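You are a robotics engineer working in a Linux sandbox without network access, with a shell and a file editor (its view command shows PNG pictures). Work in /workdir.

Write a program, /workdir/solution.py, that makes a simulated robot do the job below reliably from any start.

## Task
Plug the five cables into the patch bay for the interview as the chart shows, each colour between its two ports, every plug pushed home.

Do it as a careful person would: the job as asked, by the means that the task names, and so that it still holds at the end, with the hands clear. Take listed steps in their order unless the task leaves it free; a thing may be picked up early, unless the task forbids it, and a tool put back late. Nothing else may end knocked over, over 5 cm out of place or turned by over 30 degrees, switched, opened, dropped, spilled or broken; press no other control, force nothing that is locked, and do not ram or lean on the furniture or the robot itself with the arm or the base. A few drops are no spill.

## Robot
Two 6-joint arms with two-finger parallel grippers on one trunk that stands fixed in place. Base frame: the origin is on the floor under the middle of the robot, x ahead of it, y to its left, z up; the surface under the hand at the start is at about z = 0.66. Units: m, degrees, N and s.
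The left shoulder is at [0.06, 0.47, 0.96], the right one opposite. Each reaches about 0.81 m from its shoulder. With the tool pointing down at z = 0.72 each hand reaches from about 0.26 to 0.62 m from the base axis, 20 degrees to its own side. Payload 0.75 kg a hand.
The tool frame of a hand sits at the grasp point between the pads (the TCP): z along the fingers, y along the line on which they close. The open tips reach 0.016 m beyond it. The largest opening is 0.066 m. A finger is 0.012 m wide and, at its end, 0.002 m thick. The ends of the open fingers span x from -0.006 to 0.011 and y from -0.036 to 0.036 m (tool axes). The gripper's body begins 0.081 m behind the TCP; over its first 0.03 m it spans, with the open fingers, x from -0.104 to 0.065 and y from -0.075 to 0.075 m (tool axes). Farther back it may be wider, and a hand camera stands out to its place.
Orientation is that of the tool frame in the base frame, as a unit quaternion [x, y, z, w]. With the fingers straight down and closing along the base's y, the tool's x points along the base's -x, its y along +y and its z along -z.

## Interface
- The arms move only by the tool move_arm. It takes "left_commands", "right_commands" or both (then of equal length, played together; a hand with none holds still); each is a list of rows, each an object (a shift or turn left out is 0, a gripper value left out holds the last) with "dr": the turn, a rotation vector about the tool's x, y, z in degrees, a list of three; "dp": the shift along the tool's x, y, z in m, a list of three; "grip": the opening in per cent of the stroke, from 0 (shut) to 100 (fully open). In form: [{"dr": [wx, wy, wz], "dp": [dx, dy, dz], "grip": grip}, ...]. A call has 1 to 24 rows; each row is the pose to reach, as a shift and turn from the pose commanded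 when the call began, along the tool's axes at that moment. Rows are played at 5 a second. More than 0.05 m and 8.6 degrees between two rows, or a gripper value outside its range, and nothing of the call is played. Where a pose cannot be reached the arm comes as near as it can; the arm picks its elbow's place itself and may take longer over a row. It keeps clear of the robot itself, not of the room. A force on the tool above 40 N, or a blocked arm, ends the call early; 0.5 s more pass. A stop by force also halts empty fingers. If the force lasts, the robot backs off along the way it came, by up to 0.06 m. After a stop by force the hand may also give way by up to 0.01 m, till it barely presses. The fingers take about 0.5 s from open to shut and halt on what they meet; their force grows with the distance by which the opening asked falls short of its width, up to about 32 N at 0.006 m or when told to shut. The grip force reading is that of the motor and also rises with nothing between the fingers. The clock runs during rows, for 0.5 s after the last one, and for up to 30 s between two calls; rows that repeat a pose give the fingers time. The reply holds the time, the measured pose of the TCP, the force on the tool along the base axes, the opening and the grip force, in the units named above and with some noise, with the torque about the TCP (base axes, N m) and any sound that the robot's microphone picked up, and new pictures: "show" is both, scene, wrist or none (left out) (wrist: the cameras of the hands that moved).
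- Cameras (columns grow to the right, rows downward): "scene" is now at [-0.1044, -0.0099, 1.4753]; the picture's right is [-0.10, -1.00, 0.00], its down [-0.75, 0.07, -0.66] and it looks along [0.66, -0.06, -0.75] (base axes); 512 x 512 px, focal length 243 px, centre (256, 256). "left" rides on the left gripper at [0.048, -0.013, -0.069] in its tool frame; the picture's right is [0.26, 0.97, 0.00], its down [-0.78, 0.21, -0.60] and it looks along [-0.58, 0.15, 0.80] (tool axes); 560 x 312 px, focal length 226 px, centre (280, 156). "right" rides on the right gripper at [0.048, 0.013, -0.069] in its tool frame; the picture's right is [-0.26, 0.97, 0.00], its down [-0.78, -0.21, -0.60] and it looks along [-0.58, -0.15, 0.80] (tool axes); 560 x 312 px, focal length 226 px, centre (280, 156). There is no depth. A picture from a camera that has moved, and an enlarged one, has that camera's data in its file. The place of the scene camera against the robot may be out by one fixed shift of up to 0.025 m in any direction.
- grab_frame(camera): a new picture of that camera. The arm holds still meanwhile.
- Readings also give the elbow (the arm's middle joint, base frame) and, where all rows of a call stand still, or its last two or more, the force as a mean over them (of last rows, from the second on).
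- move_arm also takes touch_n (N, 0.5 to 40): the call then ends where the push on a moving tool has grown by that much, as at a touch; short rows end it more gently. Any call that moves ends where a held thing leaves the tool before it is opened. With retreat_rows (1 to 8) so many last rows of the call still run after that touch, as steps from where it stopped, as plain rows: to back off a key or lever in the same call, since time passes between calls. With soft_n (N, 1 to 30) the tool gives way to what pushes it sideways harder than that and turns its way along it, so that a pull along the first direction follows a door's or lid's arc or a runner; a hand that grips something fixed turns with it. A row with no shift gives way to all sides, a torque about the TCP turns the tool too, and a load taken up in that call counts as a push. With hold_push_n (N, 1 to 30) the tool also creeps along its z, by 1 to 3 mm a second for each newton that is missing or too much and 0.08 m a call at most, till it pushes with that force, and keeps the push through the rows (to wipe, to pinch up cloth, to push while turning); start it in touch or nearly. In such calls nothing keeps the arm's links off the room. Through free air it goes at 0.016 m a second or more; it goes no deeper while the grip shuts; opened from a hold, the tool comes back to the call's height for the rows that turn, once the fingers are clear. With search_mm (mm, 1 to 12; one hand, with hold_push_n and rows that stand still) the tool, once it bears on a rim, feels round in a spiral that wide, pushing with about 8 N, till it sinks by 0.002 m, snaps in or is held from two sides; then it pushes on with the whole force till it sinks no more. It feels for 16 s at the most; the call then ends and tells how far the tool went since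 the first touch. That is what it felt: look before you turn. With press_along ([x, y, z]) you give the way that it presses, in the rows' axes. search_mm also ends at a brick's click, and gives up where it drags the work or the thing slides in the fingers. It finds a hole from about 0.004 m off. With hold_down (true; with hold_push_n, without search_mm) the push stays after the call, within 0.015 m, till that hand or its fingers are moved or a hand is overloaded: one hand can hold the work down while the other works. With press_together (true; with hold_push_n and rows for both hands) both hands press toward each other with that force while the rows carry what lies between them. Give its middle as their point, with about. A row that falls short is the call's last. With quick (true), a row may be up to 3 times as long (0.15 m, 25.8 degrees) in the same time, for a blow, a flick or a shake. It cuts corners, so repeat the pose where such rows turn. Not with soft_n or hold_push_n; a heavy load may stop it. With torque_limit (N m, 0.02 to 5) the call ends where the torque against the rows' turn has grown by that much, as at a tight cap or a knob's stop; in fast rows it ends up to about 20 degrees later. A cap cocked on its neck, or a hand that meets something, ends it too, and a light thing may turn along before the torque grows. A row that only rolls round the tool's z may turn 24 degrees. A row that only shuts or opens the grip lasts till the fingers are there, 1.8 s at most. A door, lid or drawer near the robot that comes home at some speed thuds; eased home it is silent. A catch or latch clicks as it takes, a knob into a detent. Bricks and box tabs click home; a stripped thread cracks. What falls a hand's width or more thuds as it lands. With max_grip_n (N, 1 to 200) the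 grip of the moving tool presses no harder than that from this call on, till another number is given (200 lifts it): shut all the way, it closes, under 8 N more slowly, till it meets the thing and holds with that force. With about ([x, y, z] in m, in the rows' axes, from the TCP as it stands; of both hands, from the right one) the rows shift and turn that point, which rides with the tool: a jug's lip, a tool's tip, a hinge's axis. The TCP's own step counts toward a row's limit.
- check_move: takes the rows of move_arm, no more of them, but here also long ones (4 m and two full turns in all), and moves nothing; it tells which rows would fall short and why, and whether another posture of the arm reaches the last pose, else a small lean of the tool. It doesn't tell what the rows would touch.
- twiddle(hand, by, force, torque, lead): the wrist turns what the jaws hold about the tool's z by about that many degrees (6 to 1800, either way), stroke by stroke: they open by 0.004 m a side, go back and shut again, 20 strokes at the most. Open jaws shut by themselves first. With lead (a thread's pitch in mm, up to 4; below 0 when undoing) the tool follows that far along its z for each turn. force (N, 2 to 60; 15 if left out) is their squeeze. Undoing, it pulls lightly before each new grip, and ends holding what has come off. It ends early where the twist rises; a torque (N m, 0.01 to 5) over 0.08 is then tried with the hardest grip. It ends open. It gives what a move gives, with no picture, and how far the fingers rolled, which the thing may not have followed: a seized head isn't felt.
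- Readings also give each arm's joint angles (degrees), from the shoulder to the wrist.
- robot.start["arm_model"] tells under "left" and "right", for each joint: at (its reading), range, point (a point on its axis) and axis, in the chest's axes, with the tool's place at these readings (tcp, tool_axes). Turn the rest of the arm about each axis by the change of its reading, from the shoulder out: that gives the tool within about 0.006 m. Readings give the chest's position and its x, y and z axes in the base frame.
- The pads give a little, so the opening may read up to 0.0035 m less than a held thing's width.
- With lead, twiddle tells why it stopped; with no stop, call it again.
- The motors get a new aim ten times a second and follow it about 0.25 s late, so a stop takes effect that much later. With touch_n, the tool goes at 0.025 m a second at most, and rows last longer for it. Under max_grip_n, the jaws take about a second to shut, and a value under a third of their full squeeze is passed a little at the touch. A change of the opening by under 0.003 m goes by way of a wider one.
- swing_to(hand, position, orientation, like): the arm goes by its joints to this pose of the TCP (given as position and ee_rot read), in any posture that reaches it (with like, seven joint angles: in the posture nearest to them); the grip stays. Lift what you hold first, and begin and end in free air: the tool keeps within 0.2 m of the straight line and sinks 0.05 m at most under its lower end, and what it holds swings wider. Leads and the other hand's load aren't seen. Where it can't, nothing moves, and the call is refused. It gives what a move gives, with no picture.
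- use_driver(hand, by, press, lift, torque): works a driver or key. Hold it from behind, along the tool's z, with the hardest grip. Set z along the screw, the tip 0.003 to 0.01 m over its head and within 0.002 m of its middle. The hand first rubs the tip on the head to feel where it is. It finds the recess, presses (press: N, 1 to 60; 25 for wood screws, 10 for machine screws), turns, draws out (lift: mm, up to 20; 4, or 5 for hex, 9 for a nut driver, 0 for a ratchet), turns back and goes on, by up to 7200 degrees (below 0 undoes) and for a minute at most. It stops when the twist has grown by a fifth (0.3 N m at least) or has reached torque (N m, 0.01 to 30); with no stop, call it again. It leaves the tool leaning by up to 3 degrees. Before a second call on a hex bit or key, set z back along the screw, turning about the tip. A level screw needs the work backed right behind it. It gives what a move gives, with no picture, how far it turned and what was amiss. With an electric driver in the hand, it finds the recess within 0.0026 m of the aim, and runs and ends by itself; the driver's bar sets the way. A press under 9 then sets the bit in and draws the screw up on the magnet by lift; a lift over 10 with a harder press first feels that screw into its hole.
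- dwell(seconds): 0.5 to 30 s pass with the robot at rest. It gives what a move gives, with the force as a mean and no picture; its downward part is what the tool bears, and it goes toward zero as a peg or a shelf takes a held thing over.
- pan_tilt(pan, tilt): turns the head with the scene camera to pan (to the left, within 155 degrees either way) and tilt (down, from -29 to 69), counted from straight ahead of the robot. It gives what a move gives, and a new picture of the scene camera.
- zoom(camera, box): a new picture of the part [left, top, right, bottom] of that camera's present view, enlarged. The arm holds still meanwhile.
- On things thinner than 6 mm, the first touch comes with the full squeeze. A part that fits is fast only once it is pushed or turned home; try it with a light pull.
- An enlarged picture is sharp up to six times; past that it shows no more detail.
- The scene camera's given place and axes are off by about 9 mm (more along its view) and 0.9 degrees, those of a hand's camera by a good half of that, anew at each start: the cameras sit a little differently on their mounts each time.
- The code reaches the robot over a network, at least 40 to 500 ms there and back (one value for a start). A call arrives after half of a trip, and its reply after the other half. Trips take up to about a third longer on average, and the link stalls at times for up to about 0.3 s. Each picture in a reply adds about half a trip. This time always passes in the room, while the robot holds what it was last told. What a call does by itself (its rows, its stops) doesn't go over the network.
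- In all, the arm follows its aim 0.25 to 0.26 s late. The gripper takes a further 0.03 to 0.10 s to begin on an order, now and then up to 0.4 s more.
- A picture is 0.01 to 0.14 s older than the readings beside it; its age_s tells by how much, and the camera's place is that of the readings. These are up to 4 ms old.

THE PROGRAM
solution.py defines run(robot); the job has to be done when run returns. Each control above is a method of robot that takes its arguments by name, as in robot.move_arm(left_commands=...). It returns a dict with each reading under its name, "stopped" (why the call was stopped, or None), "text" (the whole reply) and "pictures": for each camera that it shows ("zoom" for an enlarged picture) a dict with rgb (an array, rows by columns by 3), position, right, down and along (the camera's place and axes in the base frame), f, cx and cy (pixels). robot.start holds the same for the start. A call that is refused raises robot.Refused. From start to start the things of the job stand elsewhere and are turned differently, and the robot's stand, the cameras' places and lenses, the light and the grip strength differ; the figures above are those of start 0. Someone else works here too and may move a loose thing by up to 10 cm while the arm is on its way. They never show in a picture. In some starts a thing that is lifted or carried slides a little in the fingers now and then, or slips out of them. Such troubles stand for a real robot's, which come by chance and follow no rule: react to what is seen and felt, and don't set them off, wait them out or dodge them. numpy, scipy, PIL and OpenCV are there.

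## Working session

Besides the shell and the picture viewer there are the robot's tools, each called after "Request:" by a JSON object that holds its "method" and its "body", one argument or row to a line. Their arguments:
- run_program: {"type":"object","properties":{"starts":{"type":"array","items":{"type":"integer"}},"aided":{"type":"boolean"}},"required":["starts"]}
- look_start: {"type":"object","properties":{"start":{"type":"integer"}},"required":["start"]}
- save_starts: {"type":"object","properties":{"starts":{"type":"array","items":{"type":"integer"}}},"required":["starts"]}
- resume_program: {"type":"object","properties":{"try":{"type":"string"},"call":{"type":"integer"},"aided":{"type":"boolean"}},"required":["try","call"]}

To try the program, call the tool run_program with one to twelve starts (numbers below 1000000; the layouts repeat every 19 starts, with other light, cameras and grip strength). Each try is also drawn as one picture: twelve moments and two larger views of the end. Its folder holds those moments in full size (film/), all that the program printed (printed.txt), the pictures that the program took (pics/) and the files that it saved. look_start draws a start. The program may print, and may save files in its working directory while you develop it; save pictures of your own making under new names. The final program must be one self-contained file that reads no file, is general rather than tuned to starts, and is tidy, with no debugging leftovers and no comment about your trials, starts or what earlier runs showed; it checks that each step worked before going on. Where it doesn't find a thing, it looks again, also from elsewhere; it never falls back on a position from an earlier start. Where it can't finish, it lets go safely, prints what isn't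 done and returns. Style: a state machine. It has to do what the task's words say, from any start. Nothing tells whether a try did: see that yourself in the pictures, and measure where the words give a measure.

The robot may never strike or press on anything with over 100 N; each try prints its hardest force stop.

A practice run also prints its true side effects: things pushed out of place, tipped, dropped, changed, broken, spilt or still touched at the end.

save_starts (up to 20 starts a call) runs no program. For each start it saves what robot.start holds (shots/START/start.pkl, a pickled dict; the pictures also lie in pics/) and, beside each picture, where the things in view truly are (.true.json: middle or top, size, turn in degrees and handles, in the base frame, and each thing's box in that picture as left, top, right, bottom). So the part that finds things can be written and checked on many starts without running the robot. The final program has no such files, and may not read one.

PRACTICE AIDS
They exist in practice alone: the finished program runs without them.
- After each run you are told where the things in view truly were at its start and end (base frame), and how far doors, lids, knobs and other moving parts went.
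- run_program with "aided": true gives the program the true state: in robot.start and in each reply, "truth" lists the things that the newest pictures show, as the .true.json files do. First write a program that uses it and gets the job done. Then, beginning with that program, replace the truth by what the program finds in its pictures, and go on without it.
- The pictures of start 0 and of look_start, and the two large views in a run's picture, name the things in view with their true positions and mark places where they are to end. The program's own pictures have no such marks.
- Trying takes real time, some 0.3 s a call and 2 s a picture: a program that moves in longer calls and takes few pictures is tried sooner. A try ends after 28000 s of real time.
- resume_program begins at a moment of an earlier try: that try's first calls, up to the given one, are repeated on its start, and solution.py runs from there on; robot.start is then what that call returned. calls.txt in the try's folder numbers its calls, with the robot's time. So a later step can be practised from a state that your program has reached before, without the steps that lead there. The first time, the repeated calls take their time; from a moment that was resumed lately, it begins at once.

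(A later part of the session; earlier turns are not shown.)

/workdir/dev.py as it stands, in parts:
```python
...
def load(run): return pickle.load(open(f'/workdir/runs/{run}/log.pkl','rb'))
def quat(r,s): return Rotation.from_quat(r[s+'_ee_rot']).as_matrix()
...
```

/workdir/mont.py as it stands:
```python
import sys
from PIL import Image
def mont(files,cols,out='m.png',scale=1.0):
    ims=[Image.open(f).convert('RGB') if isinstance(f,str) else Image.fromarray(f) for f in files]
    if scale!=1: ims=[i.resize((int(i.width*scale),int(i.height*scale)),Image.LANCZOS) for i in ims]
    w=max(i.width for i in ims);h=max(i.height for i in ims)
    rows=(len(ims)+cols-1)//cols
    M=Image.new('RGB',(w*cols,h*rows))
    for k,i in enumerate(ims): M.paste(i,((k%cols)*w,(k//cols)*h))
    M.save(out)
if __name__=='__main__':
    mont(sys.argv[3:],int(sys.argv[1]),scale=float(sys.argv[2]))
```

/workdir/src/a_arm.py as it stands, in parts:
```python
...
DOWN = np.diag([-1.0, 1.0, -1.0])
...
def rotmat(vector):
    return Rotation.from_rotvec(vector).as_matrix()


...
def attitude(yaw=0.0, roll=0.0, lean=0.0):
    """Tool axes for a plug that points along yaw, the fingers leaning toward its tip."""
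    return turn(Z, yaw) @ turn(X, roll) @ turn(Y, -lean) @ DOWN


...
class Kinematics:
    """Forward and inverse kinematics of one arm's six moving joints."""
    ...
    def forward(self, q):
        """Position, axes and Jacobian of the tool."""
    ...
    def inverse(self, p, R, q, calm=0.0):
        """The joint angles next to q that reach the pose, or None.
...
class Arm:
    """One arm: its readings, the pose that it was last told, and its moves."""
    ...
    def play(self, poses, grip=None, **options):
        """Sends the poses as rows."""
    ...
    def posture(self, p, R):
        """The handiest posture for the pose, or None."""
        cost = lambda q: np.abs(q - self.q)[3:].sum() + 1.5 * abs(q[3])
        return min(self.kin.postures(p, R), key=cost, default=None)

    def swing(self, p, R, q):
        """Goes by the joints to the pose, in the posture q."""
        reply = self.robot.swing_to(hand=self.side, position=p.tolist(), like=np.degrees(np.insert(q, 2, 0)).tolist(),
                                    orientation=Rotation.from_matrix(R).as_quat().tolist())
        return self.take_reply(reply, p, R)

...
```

```bash
cd /workdir && cat src/c_hand.py src/d_port.py
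```

```text
# ---------------------------------------------------------------- the hands and the room

class Grip:
    """A way to hold a plug: by its barrel or its pin, the hand rolled about it and leaning along it."""

    def __init__(self, part, roll, lean, lying):
        self.part, self.roll, self.lean = part, roll, lean
        self.station, self.opening, self.widths = {"barrel": (-0.001, 0.026, (0.009, 0.016)),
                                                   "pin": (0.033, 0.018, (0.003, 0.008))}[part]
        self.axes, self.depth = attitude(0, roll, lean), 0.009
        if lying:
            corner = FINGER_HALF * abs(self.axes[2, 0]) + (self.opening / 2 + FINGER_THICK) * abs(self.axes[2, 1])
            self.depth = FINGER_TIP - (0.0078 - corner) / abs(self.axes[2, 2])

    def pose(self, plug, gap=0.0):
        R = frame_along(plug.R[:, 0]) @ self.axes
        return plug.p + self.station * plug.R[:, 0] - (self.depth + gap) * R[:, 2], R

    def held(self):
        """Where this grip leaves the plug in the tool's frame."""
        axis = self.axes.T @ X
        return self.depth * Z - self.station * axis, axis


class Room:
    """What the hands have to keep clear of."""

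    def __init__(self):
        self.bay, self.wall = None, np.inf

    def port(self, index):
        return self.bay.p + self.bay.R @ port_place(index)

    def clearance(self, p, R, width):
        sections = [(0.005, width / 2 + 0.002, 0.016), (0.011, width / 2 + 0.015, -0.015),
                    (0.016, width / 2 + 0.038, -0.036), (0.016, width / 2 + 0.055, -0.05),
                    (0.025, 0.075, -0.081), (0.04, 0.04, -0.2), (0.045, 0.045, -0.28)]
        points = [(a * x, b * y, z) for x, y, z in sections for a in (-1, 1) for b in (-1, 1)]
        points += [(x, b * 0.033, z) for x, z in ((-0.104, -0.081), (-0.104, -0.111), (0.075, -0.06)) for b in (-1, 1)]
        points = np.array(points) @ R.T + p
        gaps = [self.wall - points[:, 0].max(), points[4:, 2].min() - DESK - 0.005, 0.74 - np.abs(points[:, 1]).max()]
        if self.bay is not None:
            local = (points - self.bay.p) @ self.bay.R - X * BAY_DEPTH / 2
            gaps.append((np.abs(local) - [BAY_DEPTH / 2, BAY_WIDTH / 2, BAY_TOP]).max(1).min())
        return min(gaps)


class Hand(Arm):
    """An arm with its camera and the plug that it holds."""

    def __init__(self, robot, side, room):
        super().__init__(robot, side)
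        self.room = room
        self.first_view = View(robot.start["pictures"][side], hand=(self.p, self.R, self.width))
        self.mount = np.zeros(3)
        self.home = np.array([0.40, 0.47 * self.sign, 0.94])
        self.grip = self.centre = self.axis = None

    def look(self, point=None, times=2.3):
        """A picture, or an enlarged one round the point."""
        if point is None:
            picture = self.robot.grab_frame(camera=self.side)["pictures"][self.side]
        else:
            p, R, _ = self.first_view.hand
            box = self.first_view.box_round(p + R @ ((point - self.p) @ self.R - self.mount), times)
            picture = self.robot.zoom(camera=self.side, box=box)["pictures"]["zoom"]
        return View(picture, self.R @ self.mount, (self.p, self.R, self.width))

    def calibrate(self):
        """Finds how the camera sits on the hand from the fingertips in its picture."""
        self.set_grip(0.028)
        for lean in (0, 50, 25):
            self.travel(self.home, attitude(0, 0, lean))
            offset, quality = fit_fingertips(self.look())
            trace(self, "mount", offset * 1000, quality)
            if quality > 0.6:
                self.mount = self.mount + offset
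                return
        raise Trouble("the %s camera does not show its fingertips" % self.side)

    def free_way(self, start, end):
        gaps = [self.room.clearance(*self.kin.forward(q)[:2], self.width) for q in np.linspace(start, end, 14)]
        return min(gaps) > min(0.03, gaps[0] - 0.003, gaps[-1] - 0.003)

    def travel(self, p, R, q=None):
        """A long move, by way of a high pose where the direct way is not free."""
        q = self.posture(p, R) if q is None else q
        if q is None:
            raise Trouble("a pose is out of reach")
        detours = [[], [(p + [-0.04, 0, 0.1], R)], [(self.p + [-0.04, 0, 0.1], self.R)],
                   [(self.p + [-0.04, 0, 0.1], self.R), (p + [-0.04, 0, 0.1], R)], [(self.home, DOWN)]]
        for detour in detours:
            legs = [(*pose, self.posture(*pose)) for pose in detour] + [(p, R, q)]
            postures = [self.q] + [leg[2] for leg in legs]
            if any(posture is None for posture in postures) or not all(map(self.free_way, postures, postures[1:])):
                continue
            trace(self, "travel", len(detour), p, np.degrees(q))
            try:
                if all(self.swing(*leg) for leg in legs):
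                    return
                raise Trouble("the %s arm was stopped on its way" % self.side)
            except self.robot.Refused:
                trace(self, "refused")
                continue
        raise Trouble("the %s arm finds no free way" % self.side)

    def park(self):
        if norm(self.p - self.home) > 0.03:
            self.travel(self.home, DOWN)

    def sight(self, colour, plug, shift, twist):
        """The plug near where it was thought to be, seen between the open fingers."""
        view = self.look(plug.p)
        prior = Fit.guess(plug.p, plug.R, shift, twist)
        seen = fit_plug(view, colour, prior, view.finger_mask(margin=0.0005), 25)
        trace(self, "sight", (seen.p - plug.p) * 1000, np.degrees(seen.R[:, 0] - plug.R[:, 0]), seen.coloured, seen.met.mean(), plug=(colour, seen))
        if seen.coloured < 22:
            raise Trouble("the %s plug is not where it was" % colour)
        return seen

    def grasp(self, colour, plug, grip):
        """Closes in on the plug from a little way off, looking again at each step, and grips it."""
        for gap, shift, twist in ((0.022, 0.008, 6), (0.007, 0.004, 3), (0.0, 0.003, 3)):
            plug = self.sight(colour, plug, shift, twist)
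            self.settle(*grip.pose(plug, gap), 0.002 if gap else 0.0015, 2, touch_n=18)
        self.set_grip(0.0)
        trace(self, "gripped", self.width, self.force)
        if not grip.widths[0] < self.width < grip.widths[1]:
            self.set_grip(grip.opening)
            raise Trouble("the fingers did not close on the %s plug" % colour)
        self.grip, (self.centre, self.axis) = grip, grip.held()

    def holds(self):
        return self.grip is not None and self.grip.widths[0] < self.width < self.grip.widths[1]

    def see_held(self, colour, sure=False):
        """Measures how the plug sits in the fingers; returns the picture."""
        by_pin = self.grip.part == "pin"
        view = self.look(self.p + self.R @ (self.centre + (0 if by_pin else 0.012) * self.axis), 1.6 if by_pin else 2.3)
        covered = view.finger_mask((-self.sign,), 0.0003)
        for slide, swing, tries in ((0.002, 3, 4), (0.005, 8, 15), (0.01, 20, 60))[0 if sure else 1:]:
            prior = Fit.guess(self.p + self.R @ self.centre, frame_along(self.R @ self.axis),
                              (slide, 0.0015 if by_pin else 0.0004, slide), (4, swing, 4) if by_pin else (0.8, swing, 0.8), self.R)
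            seen = fit_plug(view, colour, prior, covered, tries)
            if self.holds() and seen.coloured > 22 and seen.met.mean() > 0.5:
                self.centre, self.axis = (seen.p - self.p) @ self.R, seen.R[:, 0] @ self.R
                trace(self, "held", self.centre * 1000, self.lean(), np.degrees(self.axis[1]), seen.coloured, seen.met.mean(), plug=(colour, seen))
                return view
        raise Trouble("the %s plug is not in the fingers as it should be" % colour)

    def lean(self):
        return np.degrees(np.arctan2(self.axis[2], -self.axis[0]))

    def carrying(self, centre, axes, roll):
        """The pose that brings the held plug's barrel to centre, its tip along the first of the axes."""
        R = axes @ attitude(0, roll, self.lean())
        R = rotmat(np.cross(R @ self.axis, axes[:, 0])) @ R
        return centre - R @ self.centre, R

    def let_go(self, back):
        """Opens the fingers and draws them back along themselves."""
        self.set_grip(self.grip.opening - 0.002)
        self.grip = None
        self.shift(-back * self.R[:, 2])


# ---------------------------------------------------------------- plugging in

def port_roll(hand, index, lean):
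    """The least roll toward its own side with which the hand can push a plug into the port, or None."""
    bay, port = hand.room.bay, hand.room.port(index)
    for roll in -hand.sign * np.array([0, 10, 18, 25]):
        R = bay.R @ attitude(0, roll, lean)
        postures = [hand.kin.postures(port + bay.R @ place, R) for place in ([-0.01, 0, 0.008], [-0.08, 0, 0.008])]
        if all(found and found[0][2] > np.radians(42) and abs(found[0][4]) > np.radians(14) for found in postures):
            return roll
    return None


class Docking:
    """Brings a hand to a port. The hand's readings are some degrees off, so its camera relates it to the bay."""

    def __init__(self, hand, index, roll):
        self.hand, self.index, self.roll = hand, index, roll
        self.ways = hand.room.bay.R
        self.anchor = self.place = self.seen_axes = None

    def note(self, bay):
        hand = self.hand
        self.anchor, self.place, self.seen_axes = hand.p, (hand.p - bay.p) @ bay.R, bay.R

    def hand_place(self):
        """The tool's place in the bay's frame."""
        return self.place + (self.hand.p - self.anchor) @ self.ways

    def tip(self):
        """The plug's tip from the port, and the plug's axis, in the bay's frame."""
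        hand = self.hand
        axes = self.seen_axes.T @ hand.R
        return self.hand_place() + axes @ (hand.centre + PIN_TIP * hand.axis) - port_place(self.index), axes @ hand.axis

    def pose(self, tip):
        """The reading at which the plug points into the bay with its tip there."""
        place, axes = self.hand.carrying(port_place(self.index) + tip - PIN_TIP * X, np.eye(3), self.roll)
        return self.anchor + self.ways @ (place - self.place), self.seen_axes @ axes

    def survey(self, lean):
        """Finds the bay from above and before the port."""
        hand, room = self.hand, self.hand.room
        for offset in ([-0.085, 0, 0.11], [-0.07, 0.05 * hand.sign, 0.14], [-0.10, 0, 0.08]):
            hand.travel(room.port(self.index) + self.ways @ offset, self.ways @ attitude(0, self.roll, lean))
            view = hand.look()
            prior = Fit.guess(room.bay.p, room.bay.R, (0.018, 0.02, 0.015), 3)
            bay = search_bay(view, prior, view.finger_mask(), 100, (16, 12, 10, 8, 6, 4, 3, 2))
            trace(hand, "bay", (bay.p - room.bay.p) * 1000, np.degrees(rotvec(bay.R)), bay.met.sum(), bay.met.mean(), bay.margin)
            if bay.met.sum() > 130 and bay.met.mean() > 0.45 and bay.margin > 15:
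                self.note(bay)
                return hand.p - self.ways @ self.place
        raise Trouble("the %s camera does not find the bay" % hand.side)

    def follow(self, view, shift, twist):
        """Takes the bay's pose anew from a picture."""
        hand = self.hand
        covered = view.finger_mask() | plug_mask(view, hand.p + hand.R @ hand.centre, hand.R @ hand.axis)
        port = hand.p + self.seen_axes @ (port_place(self.index) - self.hand_place())
        prior = Fit.guess(port, self.seen_axes, shift, twist)
        scale = view.f / view.local(port)[2]
        reaches = np.maximum(1.5, scale * np.array([2 * shift, 1.4 * shift, shift, 0.0012, 0.0008, 0.0005]))
        outline = bay_outline(view, covered, port_place(self.index))
        seen = max((fit_edges(view, bay_image(view), outline, prior, reaches, 0.8, start) for start in prior.scatter(12)),
                   key=lambda fit: fit.met.sum())
        trace(hand, "follow", (seen.p - port) * 1000, np.degrees(rotvec(seen.R @ prior.R.T)), seen.met.sum(), seen.met.mean())
        if seen.met.sum() < 12 or seen.met.mean() < 0.35:
            return False
        self.note(Fit(seen.p - seen.R @ port_place(self.index), seen.R, seen.doubt))
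        return True

    def come_down(self, colour):
        hand = self.hand
        hand.travel(*self.pose(np.array([-0.03, 0, 0.045])))
        if not self.follow(hand.look(), 0.004, 1.0):
            raise Trouble("the bay is not where it was")
        hand.settle(*self.pose(-0.02 * X), 0.002, 2, step=0.012)
        self.follow(hand.look(), 0.002, 0.4)
        self.follow(hand.see_held(colour, sure=True), 0.001, 0.2)

    def line_up(self, colour):
        """Creeps up to the port till the camera shows the tip right before the hole."""
        hand = self.hand
        for _ in range(4):
            hand.settle(*self.pose(-0.017 * X), 0.0015, 2)
            for gap in (0.013, 0.0095, 0.0065, 0.004):
                hand.steer(*self.pose(-gap * X), step=0.004)
                trace(hand, "creep", self.tip()[0] * 1000)
            seen = self.follow(hand.see_held(colour, sure=True), 0.001, 0.2)
            tip, axis = self.tip()
            trace(hand, "lined", tip * 1000, np.degrees(axis[1:]), seen, port=(colour, self.index))
            if norm(tip[1:]) < 0.0013 and norm(axis[1:]) < 0.045:
                return
        raise Trouble("the %s plug does not line up with its port" % colour)

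    def pushing(self, lead, tip, force):
        """The command that holds the tip there while the joints give way to that push."""
        hand = self.hand
        J = hand.kin.forward(hand.q)[2]
        give = J.T @ np.r_[force * self.ways[:, 0], 0, 0, 0] / hand.STIFFNESS
        return hand.led_by(J, hand.joints_to(J, *self.pose(tip)) + lead + give)

    def push(self):
        """Pushes the plug along the hole with a growing force, but not so hard that the bay would slide.

        Returns "home", "missed" where the tip met the panel, or "stuck".
        """
        hand = self.hand
        lead = hand.joints_to(hand.kin.forward(hand.q)[2], hand.aim, hand.aim_axes)
        home, force, aside, stalls = PIN_TIP - SEATED, 0.0, np.zeros(3), 0
        for _ in range(30):
            before = self.tip()[0]
            aside = np.clip(aside - 0.5 * before * [0, 1, 1], -0.002, 0.002)
            goal = aside + X * min(before[0] + (0.002 if before[0] < 0.003 else 0.003), home + 0.002)
            poses = hand.steps_to(*self.pushing(lead, goal, force), 0.004)
            if stalls and before[0] > 0.006:
                poses += [self.pushing(lead, goal + way, force) for way in (0.003 * Y, 0.005 * Z, -0.003 * Y, -0.005 * Z, 0)]
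            whole = hand.play(poses)
            tip = self.tip()[0]
            trace(hand, "push", force, tip * 1000, hand.force, hand.reply.get("heard", ""))
            snapped = "snap" in str(hand.reply.get("heard", "")) and tip[0] > home - 0.006
            stalls = stalls + 1 if tip[0] - before[0] < 0.0012 else 0
            limit = 4 if tip[0] < 0.005 else 10
            if snapped or not whole or tip[0] > home + 0.003 or (stalls > 2 and force >= limit):
                break
            if stalls and tip[0] > -0.001:
                force = min(force + 2, limit)
        if whole:
            hand.play(hand.steps_to(*self.pushing(lead, tip * X + aside, 0), 0.004))
        return "home" if snapped else "missed" if tip[0] < 0.005 else "stuck"
```

```bash
cd /workdir && cat src/f_job.py src/x_dev.py dev.py
```

```text
# ---------------------------------------------------------------- the job

class Head:
    """The scene camera, set right by what a hand's camera saw."""

    def __init__(self, robot):
        self.robot = robot
        self.picture = robot.start["pictures"]["scene"]
        self.shift, self.twist = np.zeros(3), np.eye(3)

    def look(self, point=None, times=3.0):
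        if point is None:
            picture = self.picture = self.robot.grab_frame(camera="scene")["pictures"]["scene"]
        else:
            box = View(self.picture, self.shift, twist=self.twist).box_round(np.asarray(point), times)
            picture = self.robot.zoom(camera="scene", box=box)["pictures"]["zoom"]
        return View(picture, self.shift, twist=self.twist)

    def find_bay(self):
        p, R = spot_bay(self.look())
        view = self.look(p, 3.5)
        bay = search_bay(view, Fit.guess(p, R, (0.008, 0.015, 0.001), (1, 1, 2)), view.finger_mask(), 20, (8, 6, 4, 3, 2, 1.5))
        trace(None, "scene bay", bay.p, np.degrees(rotvec(bay.R)), bay.met.mean(), bay.margin)
        if bay.met.mean() < 0.35:
            raise Trouble("the scene camera does not show the bay")
        return bay

    def set_right(self, seen, true):
        origin, twist = np.array(self.picture["position"]) + self.shift, true.R @ seen.R.T
        self.shift = self.shift + true.p + twist @ (origin - seen.p) - origin
        self.twist = twist @ self.twist


def upright(fit):
    return Fit(fit.p, turn(Z, np.degrees(np.arctan2(-fit.R[0, 1], fit.R[1, 1]))), fit.doubt)


class Route:
    """One plug's way: the hand that picks it up and how, and the hand that plugs it in."""

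    def __init__(self, colour, index, plug, picker, grip, posture, plugger, cost):
        self.colour, self.index, self.plug = colour, index, plug
        self.picker, self.grip, self.posture, self.plugger, self.cost = picker, grip, posture, plugger, cost


class Job:
    """The state machine: each state is a method that returns the next one."""

    ATTEMPTS, TAKING_LEAN = 6, 32

    def __init__(self, robot):
        self.room, self.head = Room(), Head(robot)
        self.robot, self.hands = robot, [Hand(robot, side, self.room) for side in ("left", "right")]
        self.chart, self.done, self.failures, self.whereabouts = {}, set(), {}, {}
        self.route = self.docking = self.index = None

    def run(self):
        state = self.survey
        while state is not None:
            trace(None, "=== " + state.__name__)
            try:
                state = state()
            except (Trouble, self.robot.Refused) as trouble:
                print("Trouble:", trouble)
                self.failures[self.index] = self.failures.get(self.index, 0) + 1
                state = self.recover if sum(self.failures.values()) < 5 * self.ATTEMPTS else None
        self.report()

    def other(self, hand):
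        return self.hands[hand is self.hands[0]]

    def survey(self):
        """Clears the view, relates the cameras to the hands and reads the chart."""
        for hand in self.hands:
            hand.calibrate()
        seen = self.head.find_bay()
        self.room.bay, self.room.wall = upright(seen), seen.p[0] + BAY_DEPTH
        hand, index = (self.hands[0], 2) if seen.p[1] > 0 else (self.hands[1], 9)
        self.room.bay.p = Docking(hand, index, 0).survey(30)
        self.head.set_right(seen, self.room.bay)
        hand.park()
        self.room.wall = max(find_wall(self.head.look()), self.room.bay.p[0] + BAY_DEPTH)
        trace(None, "room", self.room.bay.p, self.room.wall)
        self.chart = {5: "red", 7: "red", 4: "blue", 6: "blue", 3: "yellow", 9: "yellow", 2: "green", 8: "green", 1: "purple", 10: "purple"}
        for side in (1, -1):
            view = self.head.look([0.48, 0.32 * side, DESK])
            for colour in COLOURS:
                for plug in spot_plugs(view, colour, view.finger_mask()):
                    self.whereabouts[colour] = plug.p
        return self.plan

    def open_ports(self):
        return [index for index in self.chart if index not in self.done and self.failures.get(index, 0) < self.ATTEMPTS]

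    def loose_plugs(self, colour):
        """The scene camera's view of the plugs of that colour that are not in the bay yet."""
        side = 1 if self.whereabouts.get(colour, Y)[1] > self.room.bay.p[1] else -1
        for side in (side, -side):
            view = self.head.look([0.48, 0.32 * side, DESK])
            covered = self.seated_mask(view)
            plugs = spot_plugs(view, colour, covered)
            if plugs:
                self.whereabouts[colour] = plugs[0].p
                others = [plug for name in COLOURS if name != colour for plug in spot_plugs(view, name, covered)]
                return plugs, others
        raise Trouble("no loose %s plug is in sight" % colour)

    def seated_mask(self, view):
        covered, axis = view.finger_mask(), self.room.bay.R[:, 0]
        for index in self.done:
            covered |= plug_mask(view, self.room.port(index) - SEATED * axis, axis)
        return covered

    def grips(self, hand, plug, part, others):
        """The grips by which the hand can take the lying plug, each with its posture and a cost."""
        rolls, leans, best = ((0, 8, -8), (32, 28, 36, 24, 40, 21), 32) if part == "barrel" else ((0, 12, -12, 24, -24), (5, 15, 23, 30, 36), 5)
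        axes = [other.p + station * other.R[:, 0] for other in others for station in np.arange(-0.025, 0.046, 0.01)]
        for grip in (Grip(part, roll, lean, True) for roll in rolls for lean in leans):
            p, R = grip.pose(plug)
            room = self.room.clearance(p, R, grip.opening)
            if room < 0.004:
                continue
            tips = [p + R @ [0, side * grip.opening / 2, FINGER_TIP] for side in (-1, 1)]
            crowding = max([0.018 - norm((tip - point)[:2]) for tip in tips for point in axes] + [0])
            for q in hand.kin.postures(p, R):
                above = hand.kin.inverse(*grip.pose(plug, 0.05), q)
                if above is None or q[2] < np.radians(32) or np.any(np.abs(above - hand.kin.limits.T) < 0.06):
                    continue
                bend = np.degrees(min(abs(q[4]), above[4] * np.sign(q[4])))
                if bend > 5:
                    cost = (abs(grip.lean - best) / 20 + abs(grip.roll) / 12 + max(0, 13 - bend) / 3 + abs(q[3]) / 3
                            + max(0, 0.018 - room) * 200 + crowding * 200)
                    yield grip, above, cost

    def plan(self):
        """Takes cable after cable, those that lie nearest to the bay first, and picks the next plug's route."""
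        for hand in self.hands:
            hand.park()
        if not self.open_ports():
            return self.check
        begun = {self.chart[index] for index in self.done}

        def turn_of(index):
            colour = self.chart[index]
            place = self.whereabouts.get(colour, np.ones(3))
            return colour not in begun, place[1] < self.room.bay.p[1], abs(place[1]), norm(place - self.room.port(index))
        self.index = index = min(self.open_ports(), key=turn_of)
        colour, routes = self.chart[index], []
        plugs, others = self.loose_plugs(colour)
        for plug in plugs:
            near = others + [other for other in plugs if other is not plug]
            far = 20 * norm(plug.p - self.room.port(index))
            for hand in self.hands:
                fits = {}
                for grip, q, cost in self.grips(hand, plug, "barrel", near):
                    if fits.setdefault(grip.lean, port_roll(hand, index, grip.lean)) is not None:
                        routes.append(Route(colour, index, plug, hand, grip, q, hand, far + cost + abs(fits[grip.lean]) / 15))
                roll = port_roll(self.other(hand), index, self.TAKING_LEAN)
                plugger, extra = (None, 20) if roll is None else (self.other(hand), 1.5 + abs(roll) / 15)
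                for grip, q, cost in self.grips(hand, plug, "pin", near):
                    routes.append(Route(colour, index, plug, hand, grip, q, plugger, far + cost + extra))
        if not routes:
            raise Trouble("no hand can take the %s plug where it lies" % colour)
        self.route = route = min(routes, key=lambda route: route.cost)
        trace(route.picker, "route", colour, index, route.grip.part, route.grip.roll, route.grip.lean, route.plugger and route.plugger.side, route.cost, route.plug.p, route.plug.R[:, 0], np.degrees(route.posture))
        return self.pick

    def pick(self):
        route, hand = self.route, self.route.picker
        hand.set_grip(route.grip.opening)
        p, R = route.grip.pose(route.plug, 0.05)
        hand.travel(*route.grip.pose(route.plug, 0.12), min(hand.kin.postures(*route.grip.pose(route.plug, 0.12)), key=lambda q: norm(q - route.posture), default=None))
        view = hand.look()
        plugs = spot_plugs(view, route.colour, view.finger_mask())
        plug = min(plugs, key=lambda plug: norm(plug.p - route.plug.p), default=None)
        trace(hand, "spot", [(found.p - route.plug.p) * 1000 for found in plugs])
        if plug is None or norm(plug.p - route.plug.p) > 0.035 or abs(plug.R[:, 0] @ route.plug.R[:, 0]) < 0.94:
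            raise Trouble("the %s plug is not where it was" % route.colour)
        plug.R = frame_along(plug.R[:, 0] * np.sign(plug.R[:, 0] @ route.plug.R[:, 0]))
        p, R = route.grip.pose(plug, 0.05)
        hand.travel(p, R, hand.kin.inverse(p, R, route.posture))
        hand.grasp(route.colour, plug, route.grip)
        hand.rise(0.13)
        if not hand.holds():
            raise Trouble("the %s plug slipped out of the fingers" % route.colour)
        return self.approach if route.plugger is hand else self.hand_over if route.plugger else self.lay_down

    def hand_over(self):
        route, giver, taker = self.route, self.route.picker, self.route.plugger
        place = np.array([0.37, 0.04 * giver.sign, 0.86])
        for _ in range(2):
            giver.travel(*giver.carrying(place, np.eye(3), -80 * giver.sign))
            giver.see_held(route.colour)
            if (giver.R @ giver.axis)[0] > 0.985:
                break
        plug = Fit(giver.p + giver.R @ giver.centre, frame_along(giver.R @ giver.axis), None)
        grip = Grip("barrel", -22 * taker.sign, self.TAKING_LEAN, False)
        taker.set_grip(grip.opening)
        taker.travel(*grip.pose(plug, 0.12))
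        taker.travel(*grip.pose(plug, 0.06))
        plug = taker.sight(route.colour, plug, 0.012, 7)
        taker.steer(*grip.pose(plug, 0.045))
        taker.grasp(route.colour, plug, grip)
        giver.let_go(0.09)
        giver.park()
        return self.approach

    def approach(self):
        route, hand = self.route, self.route.plugger
        hand.see_held(route.colour)
        roll = port_roll(hand, route.index, hand.lean())
        if roll is None or not 15 < hand.lean() < 48:
            raise Trouble("the %s plug sits badly in the fingers" % route.colour)
        self.docking = Docking(hand, route.index, roll)
        self.docking.survey(hand.lean())
        hand.see_held(route.colour, sure=True)
        self.docking.come_down(route.colour)
        return self.insert

    def insert(self):
        route, hand = self.route, self.route.plugger
        for _ in range(4):
            self.docking.line_up(route.colour)
            result = self.docking.push()
            trace(hand, "pushed", result, port=(route.colour, route.index))
            if result != "missed":
                break
        if result != "home":
            raise Trouble("the %s plug does not go home" % route.colour)
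        self.done.add(route.index)
        hand.let_go(0.06)
        hand.rise(0.05)
        return self.plan

    def lay_down(self):
        return None

    def recover(self):
        return None

    def check(self):
        return None

    def report(self):
        left = [index for index in self.chart if index not in self.done]
        print("Not done: ports", left) if left else print("All five cables are plugged in.")


def run(robot):
    Job(robot).run()


import pickle as _pickle
LOG=[]; _last={}
def _fmt(x):
    if isinstance(x,np.ndarray): return '['+' '.join(('%.3f' if np.abs(x).max()<1.0001 else '%.1f')%v for v in x.ravel())+']'
    if isinstance(x,(float,np.floating)): return '%.4g'%x
    if isinstance(x,list): return '['+' '.join(_fmt(v) for v in x)+']'
    return str(x)[:110]
def trace(hand,tag,*values,plug=None,port=None):
    extra=''; tr=_last.get('truth') or []
    col=(plug or port or [None])[0]; tp=[t for t in tr if col and t['name']==col+' jack plug']
    if tp and hand is not None:
        t=min(tp,key=lambda t:norm(np.array(t['centre'])-hand.p)); c=np.array(t['centre'])
        if plug: extra=' | true-seen '+_fmt((c-plug[1].p-0.01*plug[1].R[:,0])*1000)
        bay=[b for b in tr if b['name']=='patch bay']
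        if bay: _last['bay']=bay[0]
        if port and 'bay' in _last:
            b=_last['bay']; Rb=turn(Z,b['yaw']+90); hole=np.array(b['centre'])+Rb@(port_place(port[1])+[-0.08,0,0.001]); yaw=(t['yaw']+180)%180-90
            extra=' | true mid '+_fmt((c+0.035*X-hole)*1000)+' yaw %d tilt %d'%(yaw,t['tilt']-90)+' bay '+_fmt(np.array(b['centre']))
    line='%.0f #%d %s %s %s%s'%(_last.get('t',0),_last.get('n',0),hand.side[0] if hand else '-',tag,' '.join(_fmt(v) for v in values),extra)
    print(line); LOG.append(dict(trace=line))
class _Spy:
    def __init__(s,robot): s.r=robot; s.start=robot.start; s.Refused=robot.Refused; LOG.append(dict(start=robot.start))
    def __getattr__(s,name):
        def call(**k):
            r=getattr(s.r,name)(**k); _last['n']=_last.get('n',0)+1
            if 't' in r: _last['t']=r['t']
            if r.get('truth'): _last['truth']=r['truth']
            LOG.append(dict(n=_last['n'],call=name,args=k,r=r)); return r
        return call
_run=run
def run(robot):
    try: _run(_Spy(robot))
    except Exception:
        import traceback; print(traceback.format_exc())
    finally: _pickle.dump(LOG,open('log.pkl','wb')); print('\n'*30+' '*3000)
import sys,pickle,glob
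exec(open('/workdir/src/a_arm.py').read())
np.set_printoptions(precision=4,suppress=True,linewidth=200)
def load(run): return pickle.load(open(f'/workdir/runs/{run}/log.pkl','rb'))
def quat(r,s): return Rotation.from_quat(r[s+'_ee_rot']).as_matrix()
exec(open('/workdir/src/b_see.py').read())
from mont import mont
def truth_bay(st):
    c=np.array([t for t in st['truth'] if t['name']=='patch bay'][0]['centre']); return np.array([c[0]-0.08,c[1],0.705]),np.eye(3)
def draw(v,pts,w=None,k=2):
    im=cv2.resize(v.rgb.astype(np.uint8),None,fx=k,fy=k,interpolation=cv2.INTER_CUBIC)
    for i,u in enumerate(v.project(pts)):
        if v.holds(u): cv2.circle(im,tuple(int(x) for x in ((u+0.5)*k-0.5)*8),8,(0,255,0) if w is None or w[i]>0.3 else (255,0,0),-1,cv2.LINE_AA,3)
    return im
def rectify(v,pose,ys,zs,top=False):
    yy,zz=np.meshgrid(ys,zs); P=np.stack([0*yy,yy,zz],-1) if not top else np.stack([zz,yy,0*yy+top],-1)
    return sample(v.rgb,v.project(P@pose[1].T+pose[0])).astype(np.uint8)
def hv(e,off,c='right'):
    r=e['state']; p=np.array(r[c+'_position']);R=quat(r,c)
    return View(list(e['pic']['pictures'].values())[0],R@off,(p,R,r[c+'_grip_width']))
def mounts(L):
    out={}
    for e in L:
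        if 'pic' in e and e['tag']=='cal' and e['state'][e['side']+'_grip_width']<0.04: out[e['side']]=fit_fingertips(hv(e,np.zeros(3),e['side']))[0]
    return out
def tplugs(r,col): return [(np.array(t['centre']),t['yaw'],t['tilt']) for t in r.get('truth',[]) if t['name']==col+' jack plug']
```

```bash
cd /workdir && grep -v '^\s*$' runs/013_start9/printed.txt | cut -c1-190 | head -90; ls runs/013_start9 runs/013_start0
```

```text
0 #0 - === survey 
1 #1 l travel 0 [0.400 0.470 0.940] [0.0 1.0 112.4 0.0 66.6 -0.0]
3 #3 l mount [-13.1 2.1 9.2] 0.822
4 #4 r travel 0 [0.400 -0.470 0.940] [-0.0 1.0 112.4 -0.0 66.6 -0.1]
6 #6 r mount [2.1 -1.1 1.6] 0.8486
6 #8 - scene bay [0.447 -0.023 0.696] [1.2 -1.0 0.6] 0.916 120.9
6 #8 r travel 0 [0.364 -0.150 0.806] [57.4 25.4 113.7 -49.0 33.5 96.7]
9 #10 r bay [-0.6 -45.3 12.7] [2.1 1.8 -4.4] 414.8 0.8166 76.04
9 #10 r travel 0 [0.400 -0.470 0.940] [-0.0 1.0 112.4 -0.0 66.6 -0.1]
12 #12 - room [0.442 -0.064 0.708] 0.6442
12 #14 - === plan 
12 #15 l route yellow 3 barrel 0 32 left 5.429 [0.467 0.266 0.667] [0.998 0.062 -0.024] [37.5 36.4 120.2 87.2 -19.2 -50.0]
12 #15 - === pick 
17 #16 l travel 0 [0.400 0.263 0.779] [41.6 23.1 127.7 106.5 -21.7 -66.6]
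20 #18 l spot [[4.6 -25.2 -1.1] [-5.4 14.9 -4.4]]
20 #18 l travel 0 [0.430 0.274 0.714] [39.4 37.7 119.8 93.3 -24.5 -45.4]
21 #20 l sight [-0.6 4.4 7.8] [-0.2 0.5 -2.9] 79.18 0.67 | true-seen [-1.6 -18.8 1.1]
23 #21 l settle [-1.8 -0.6 -4.0] [0.069 0.412 -0.292]
24 #22 l settle [-4.7 3.4 -5.8] [0.587 0.953 0.207]
24 #23 l sight [3.2 -2.0 0.5] [0.1 0.0 1.3] 46.18 0.6262 | true-seen [-4.8 -16.8 0.3]
26 #24 l settle [-2.0 1.9 -2.6] [0.158 0.410 0.141]
27 #25 l settle [0.4 -1.2 -0.7] [0.162 -0.288 -0.003]
27 #26 l sight [-0.8 -1.2 -0.5] [0.044 -0.180 -0.015] 46.69 0.7312 | true-seen [-4.0 -15.6 0.8]
28 #27 l settle [-0.3 -0.9 2.2] [-0.008 -0.467 0.023]
29 #28 l settle [0.1 -1.2 2.0] [0.131 -0.198 -0.174]
30 #29 l gripped 0.0129 [-6.4 2.2 11.9]
33 #30 - === approach 
33 #31 l held [0.4 -0.2 11.2] 33.06 -0.01536 44.38 0.6075 | true-seen [-4.0 -15.0 0.9]
33 #31 l travel 0 [0.356 0.025 0.818] [67.2 39.3 84.9 138.9 -50.1 -86.7]
35 #33 l bay [15.2 -127.6 6.2] [-4.3 -0.2 2.1] 40.41 0.1537 25.15
35 #33 l travel 0 [0.371 0.075 0.848] [63.0 29.9 95.8 137.9 -46.7 -88.9]
37 #35 l bay [12.9 12.8 3.7] [-5.6 3.0 9.2] 307 0.7975 55.4
37 #36 l held [0.4 0.3 11.2] 32.93 0.1183 39.14 0.8286 | true-seen [-4.9 -9.6 2.4]
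37 #36 l travel 0 [0.360 0.038 0.758] [65.1 44.7 87.2 138.2 -42.6 -74.3]
39 #38 l follow [0.9 2.2 0.3] [0.391 0.013 0.445] 110.2 0.8962
41 #39 l settle [-0.4 1.1 -1.8] [0.028 0.390 0.201]
42 #40 l settle [1.2 -0.6 -0.1] [-0.182 -0.099 0.272]
42 #41 l follow [0.565 0.669 0.274] [-0.115 -0.037 0.023] 42.77 0.9299
42 #42 l held [-0.2 -0.2 11.3] 32.77 0.1114 50.26 0.7833 | true-seen [-6.5 -11.0 2.3]
42 #42 l follow [0.257 0.061 -0.071] [0.019 -0.001 -0.006] 25.58 0.9134
42 #42 - === insert 
43 #43 l settle [-0.6 2.4 -2.3] [0.490 0.313 -0.202]
44 #44 l settle [-0.0 1.3 -1.8] [0.050 0.151 0.163]
45 #45 l creep [-13.7 1.0 -2.3]
46 #46 l creep [-9.6 0.4 -1.9]
47 #47 l creep [-6.2 0.6 -0.6]
48 #48 l creep [-3.3 1.6 -1.2]
48 #49 l held [0.3 0.1 10.6] 32.78 0.2994 51.45 0.7985 | true-seen [-6.4 -11.5 2.1]
48 #49 l follow [-0.039 -0.265 0.052] [0.021 0.007 -0.007] 17.86 0.8507
48 #49 l lined [-4.0 2.3 -0.9] [0.109 -0.013] True | true mid [-3.0 2.0 -1.0] yaw 0 tilt 0 bay [0.515 -0.060 0.704]
49 #50 l settle [-1.2 4.1 -8.4] [0.736 0.248 -0.059]
50 #51 l settle [-0.4 0.9 -3.2] [0.475 0.340 -0.010]
51 #52 l creep [-13.0 1.1 0.0]
53 #53 l creep [-10.8 0.7 -3.4]
54 #54 l creep [-6.5 -0.8 0.7]
56 #55 l creep [-5.0 1.4 -2.8]
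56 #56 l held [0.2 -0.0 11.0] 32.79 0.2875 51.63 0.8194 | true-seen [-6.8 -11.6 1.2]
56 #56 l follow [0.009 -0.065 0.134] [0.002 0.001 0.001] 22.6 0.8691
56 #56 l lined [-4.7 1.4 -3.3] [0.069 -0.142] True | true mid [-4.0 1.0 -4.0] yaw 0 tilt 0 bay [0.515 -0.060 0.704]
57 #57 l settle [-0.7 3.2 -6.6] [0.721 0.365 -0.075]
58 #58 l settle [0.337 0.656 -0.033] [-0.039 0.062 0.205]
59 #59 l creep [-14.5 1.9 -2.1]
60 #60 l creep [-8.5 0.3 -1.4]
62 #61 l creep [-6.2 -0.7 0.2]
63 #62 l creep [-4.5 -0.2 -2.2]
63 #63 l held [-0.1 0.3 11.2] 32.82 0.3716 51.33 0.8222 | true-seen [-6.3 -11.7 1.2]
63 #63 l follow [0.052 0.204 -0.022] [0.012 0.001 -0.006] 24.17 0.9296
63 #63 l lined [-4.2 0.0 -2.2] [-0.281 -0.100] True | true mid [-3.0 0.0 -3.0] yaw 0 tilt 0 bay [0.515 -0.060 0.704]
64 #64 l settle [-2.0 2.1 -7.3] [0.557 0.263 -0.264]
65 #65 l settle [-1.0 0.7 -0.5] [0.437 0.243 0.187]
67 #66 l creep [-13.0 2.8 -3.1]
68 #67 l creep [-10.1 0.8 -1.0]
70 #68 l creep [-7.5 0.9 -3.9]
71 #69 l creep [-5.2 -1.9 -0.4]
71 #70 l held [0.2 0.1 11.0] 32.87 0.4183 51.21 0.8155 | true-seen [-6.2 -11.4 1.4]
71 #70 l follow [0.115 -0.218 -0.112] [-0.003 -0.002 0.001] 23.07 0.8875
71 #70 l lined [-5.5 -1.8 -0.3] [-0.017 -0.149] True | true mid [-4.0 -2.0 -1.0] yaw 0 tilt 0 bay [0.515 -0.060 0.704]
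Trouble: the yellow plug does not line up with its port
71 #70 - === recover 
Not done: ports [5, 7, 4, 6, 3, 9, 2, 8, 1, 10]
runs/013_start0:
calls.txt
film
film.png
log.pkl
pics
printed.txt
solution.py

runs/013_start9:
calls.txt
film
film.png
log.pkl
pics
printed.txt
solution.py
```

```bash
cd /workdir && cat > t13.py <<'EOF'
from dev import *
def joints(run,side,lo=0,hi=999,show=True):
    L=load(run); st=L[0]['start']; K=Kinematics(st,side)
    aim=np.array(st[side+'_position']); A=quat(st,side); out=[]; qp=None
    for e in L[1:]:
        if 'call' not in e: continue
        r=e['r']; k=e['args']
        if side+'_position' not in r: continue
        p=np.array(r[side+'_position']); R=quat(r,side); q=np.radians(r[side+'_joint angles'])[K.JOINTS]
        moved=False
        if e['call']=='swing_to' and k['hand']==side:
            aim=np.array(k['position']); A=Rotation.from_quat(k['orientation']).as_matrix(); moved=True
        elif e['call']=='move_arm' and side+'_commands' in k:
            row=k[side+'_commands'][-1]; aim=aim+A@row['dp']; A=A@rotmat(np.radians(row['dr'])); moved=True
        if r['stopped'] and moved: aim,A=p,R
        if not moved: continue
        pf,Rf,J=K.forward(q)
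        qc=K.inverse(pf+aim-p,A@R.T@Rf,q)
        if qc is None: continue
        if qp is not None and lo<=e['n']<=hi:
            out.append((e['n'],e['call'],q,qc,qp,qcp,np.array(r[side+'_ft_force'])))
            if show: print(e['n'],e['call'][:5],'dcmd',np.round(np.degrees(qc-qcp),2),'dq',np.round(np.degrees(q-qp),2),'lead',np.round(np.degrees(qc-q),2))
        qp,qcp=q,qc
    return out
if __name__=='__main__':
    np.set_printoptions(formatter={'float':lambda x:'%5.2f'%x})
    joints(sys.argv[1],sys.argv[2],int(sys.argv[3]),int(sys.argv[4]))
EOF
python t13.py 013_start9 left 36 70; python - <<'EOF'
import pickle
L=pickle.load(open('/workdir/runs/013_start9/log.pkl','rb'))
for e in L:
    if e.get('n')==46: print(e['r']['text'][:1500])
EOF
```

```text
37 swing dcmd [ 2.03 14.84 -8.47  0.29  4.16 14.49] dq [ 2.10 13.20 -7.50  0.20  4.20 13.80] lead [ 0.05 -0.24 -1.01 -0.12  0.05  0.41]
39 move_ dcmd [-1.34  6.61 -3.98 -3.30  3.00  3.80] dq [-1.20  6.60 -4.00 -2.80  2.90  3.50] lead [-0.09 -0.23 -0.99 -0.62  0.15  0.71]
40 move_ dcmd [ 0.20 -0.80 -0.18 -0.23 -0.46  0.02] dq [ 0.00  0.00 -0.40 -0.30 -0.10  0.30] lead [ 0.11 -1.03 -0.77 -0.55 -0.21  0.42]
43 move_ dcmd [-0.55 -0.05  1.09  0.98  0.47 -1.67] dq [-0.40  0.10  0.30  0.50  0.10 -1.40] lead [-0.04 -1.18  0.02 -0.08  0.15  0.15]
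44 move_ dcmd [ 0.07 -0.16 -1.11 -0.46  0.08  0.59] dq [-0.10 -0.10 -0.10 -0.10  0.20  0.50] lead [ 0.13 -1.24 -0.99 -0.44  0.03  0.24]
45 move_ dcmd [-0.45  1.26 -0.56  0.43 -0.36 -0.85] dq [-0.30  0.30 -0.50  0.10  0.10 -0.70] lead [-0.02 -0.28 -1.05 -0.10 -0.43  0.09]
46 move_ dcmd [-0.43  0.21 -0.71  0.36 -0.29 -0.87] dq [-0.50  0.20 -0.60  0.40  0.00 -0.90] lead [ 0.05 -0.27 -1.16 -0.14 -0.72  0.12]
47 move_ dcmd [-0.25  0.11 -0.39 -0.19 -0.12 -0.27] dq [-0.10  0.30 -0.90  0.00 -0.80 -0.10] lead [-0.10 -0.46 -0.65 -0.33 -0.04 -0.04]
48 move_ dcmd [-0.27 -0.48  0.71  0.22  0.61 -0.53] dq [-0.40  0.10  0.00  0.20  0.30 -0.80] lead [ 0.03 -1.04  0.06 -0.31  0.26  0.23]
50 move_ dcmd [ 1.36 -0.97  1.81 -1.01  0.45  2.33] dq [ 1.30 -0.10  2.00 -1.30  0.70  2.60] lead [ 0.09 -1.91 -0.13 -0.02  0.02 -0.04]
51 move_ dcmd [ 0.04 -0.68 -0.88  0.43 -0.42 -0.17] dq [ 0.00 -0.30 -0.50  0.80 -0.50 -0.70] lead [ 0.13 -2.29 -0.51 -0.39  0.10  0.49]
52 move_ dcmd [-0.49 -0.12 -0.52 -0.13  0.07 -0.29] dq [-0.40 -0.30 -0.10 -0.20  0.20  0.10] lead [ 0.04 -2.11 -0.93 -0.32 -0.03  0.10]
53 move_ dcmd [-0.38  2.19 -0.41  0.52 -0.08 -0.93] dq [-0.30  0.50 -0.50  0.30  0.20 -1.00] lead [-0.04 -0.42 -0.84 -0.10 -0.31  0.17]
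54 move_ dcmd [-0.38 -0.98 -0.67  0.18 -0.25 -0.79] dq [-0.30  0.00 -0.90  0.30 -0.60 -0.70] lead [-0.12 -1.40 -0.62 -0.22  0.04  0.08]
55 move_ dcmd [-0.31  1.39 -0.11  0.04  0.21 -0.42] dq [-0.30  0.40 -0.10  0.10  0.20 -0.20] lead [-0.13 -0.40 -0.63 -0.28  0.05 -0.13]
57 move_ dcmd [ 1.58 -2.21  2.61 -0.79  0.14  2.38] dq [ 1.30 -0.50  1.90 -0.70  0.20  1.90] lead [ 0.15 -2.12  0.08 -0.37 -0.01  0.35]
58 move_ dcmd [ 0.08 -0.63  0.08 -0.17 -0.02  0.30] dq [ 0.00 -0.70  0.20 -0.10  0.00  0.40] lead [ 0.22 -2.05 -0.04 -0.44 -0.02  0.25]
59 move_ dcmd [-0.62  2.18 -1.23  0.35 -0.03 -1.20] dq [-0.20  0.30 -0.10 -0.40  0.20 -0.40] lead [-0.20 -0.17 -1.17  0.31 -0.25 -0.55]
60 move_ dcmd [-0.46  0.24 -1.18  0.67 -0.27 -0.80] dq [-0.60  0.50 -1.60  1.10 -0.50 -1.40] lead [-0.05 -0.43 -0.75 -0.12 -0.02  0.05]
61 move_ dcmd [-0.15 -1.02  0.01 -0.41  0.27  0.09] dq [-0.10  0.00 -0.20 -0.20  0.00  0.10] lead [-0.10 -1.45 -0.54 -0.33  0.25  0.04]
62 move_ dcmd [-0.39  1.42 -0.19  0.24  0.08 -0.83] dq [-0.40  0.30  0.00  0.00  0.50 -0.70] lead [-0.09 -0.33 -0.73 -0.09 -0.17 -0.09]
64 move_ dcmd [ 1.58 -2.13  2.49 -0.74 -0.31  2.64] dq [ 1.50 -0.30  1.80 -0.80  0.00  2.50] lead [-0.01 -2.16 -0.05 -0.04 -0.48  0.04]
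65 move_ dcmd [-0.13 -0.60 -0.96  0.40 -0.38 -0.25] dq [ 0.00 -0.60 -0.40  0.80 -0.90 -0.70] lead [-0.14 -2.16 -0.60 -0.44  0.04  0.49]
66 move_ dcmd [-0.49  2.05 -0.04 -0.40  0.67 -0.07] dq [-0.60  0.30  0.00 -0.50  0.70  0.30] lead [-0.03 -0.41 -0.64 -0.33  0.01  0.11]
67 move_ dcmd [-0.20 -0.89 -0.84  0.81 -0.09 -1.31] dq [-0.20  0.10 -0.80  0.70 -0.20 -1.20] lead [-0.03 -1.40 -0.68 -0.23  0.12  0.01]
68 move_ dcmd [-0.39  1.34 -0.30 -0.26  0.06 -0.30] dq [-0.40  0.40 -0.20 -0.30  0.40 -0.40] lead [-0.01 -0.47 -0.78 -0.19 -0.22  0.11]
69 move_ dcmd [-0.29 -0.99 -0.72  0.65 -0.33 -0.69] dq [-0.10  0.00 -0.90  0.60 -0.40 -0.60] lead [-0.20 -1.46 -0.60 -0.14 -0.15  0.02]
t: 46.2
left_position: [0.3823, 0.0405, 0.7113]
left_ee_rot: [-0.091, 0.963, -0.021, 0.255]
left_ft_force: [-1.8, 3.7, 1.6]
left_torque: [-0.11, -0.02, -0.04]
left_grip_width: 0.0129
left_gripper_force: 20.4
left_joint angles: [62.5, 52.1, 0.0, 82.9, 136.2, -39.5, -73.5]
left_elbow: [0.1862, 0.227, 1.0969]
right_position: [0.3976, -0.47, 0.9332]
right_ee_rot: [0.002, 1.0, -0.001, -0.011]
right_ft_force: [0.5, -0.1, 0.1]
right_torque: [0.01, -0.02, -0.01]
right_grip_width: 0.0279
right_gripper_force: 0.0
right_joint angles: [0.1, 1.9, 0.0, 112.7, -0.1, 66.7, 0.2]
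right_elbow: [0.1289, -0.47, 1.258]
left joints allow a turn about the tool's z of: [100.0, -240.0]
chest position: [0.0, -0.0, 0.96]
chest axes: [[1.0, 0.0, 0.0], [0.0, 1.0, 0.0], [0.0, 0.0, 1.0]]
head pan, tilt: [-4.0, 57.2]
```

```bash
cd /workdir && grep -l search_mm runs/*/solution.py | head; cat > src/e4.py <<'EOF'

def run(robot):
    for side,sg in (('left',1),('right',-1)):
        a=Arm(robot,side); a.swing(np.array([0.40,0.47*sg,0.94]),DOWN,a.posture(np.array([0.40,0.47*sg,0.94]),DOWN))
    for side,sg,poses in (('left',1,[([0.36,0.04,0.82],attitude(0,0,32)),([0.45,0.30,0.80],attitude(0,0,5))]),('right',-1,[([0.36,-0.2,0.82],attitude(0,0,32))])):
        a=Arm(robot,side)
        for p,R in poses:
            p=np.array(p); a.swing(p,R,a.posture(p,R)); q0=a.kin.inverse(p,R,a.q); p0,R0,_=a.kin.forward(q0)
            way=np.array([1,1,-1,1,1,1.])
            for d in list(np.arange(0,3.01,0.15))+list(np.arange(2.85,-1.51,-0.15))+list(np.arange(-1.0,3.1,0.5)):
                pp,RR,_=a.kin.forward(q0+np.radians(d)*way); a.play([(p+pp-p0,RR@R0.T@R)])
            robot.dwell(seconds=2)
        a.swing(np.array([0.40,0.47*sg,0.94]),DOWN,a.posture(np.array([0.40,0.47*sg,0.94]),DOWN))
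EOF
cat src/a_arm.py src/e4.py src/x_dev.py > solution.py; python -m py_compile solution.py
```

```text
runs/006_start11/solution.py
```

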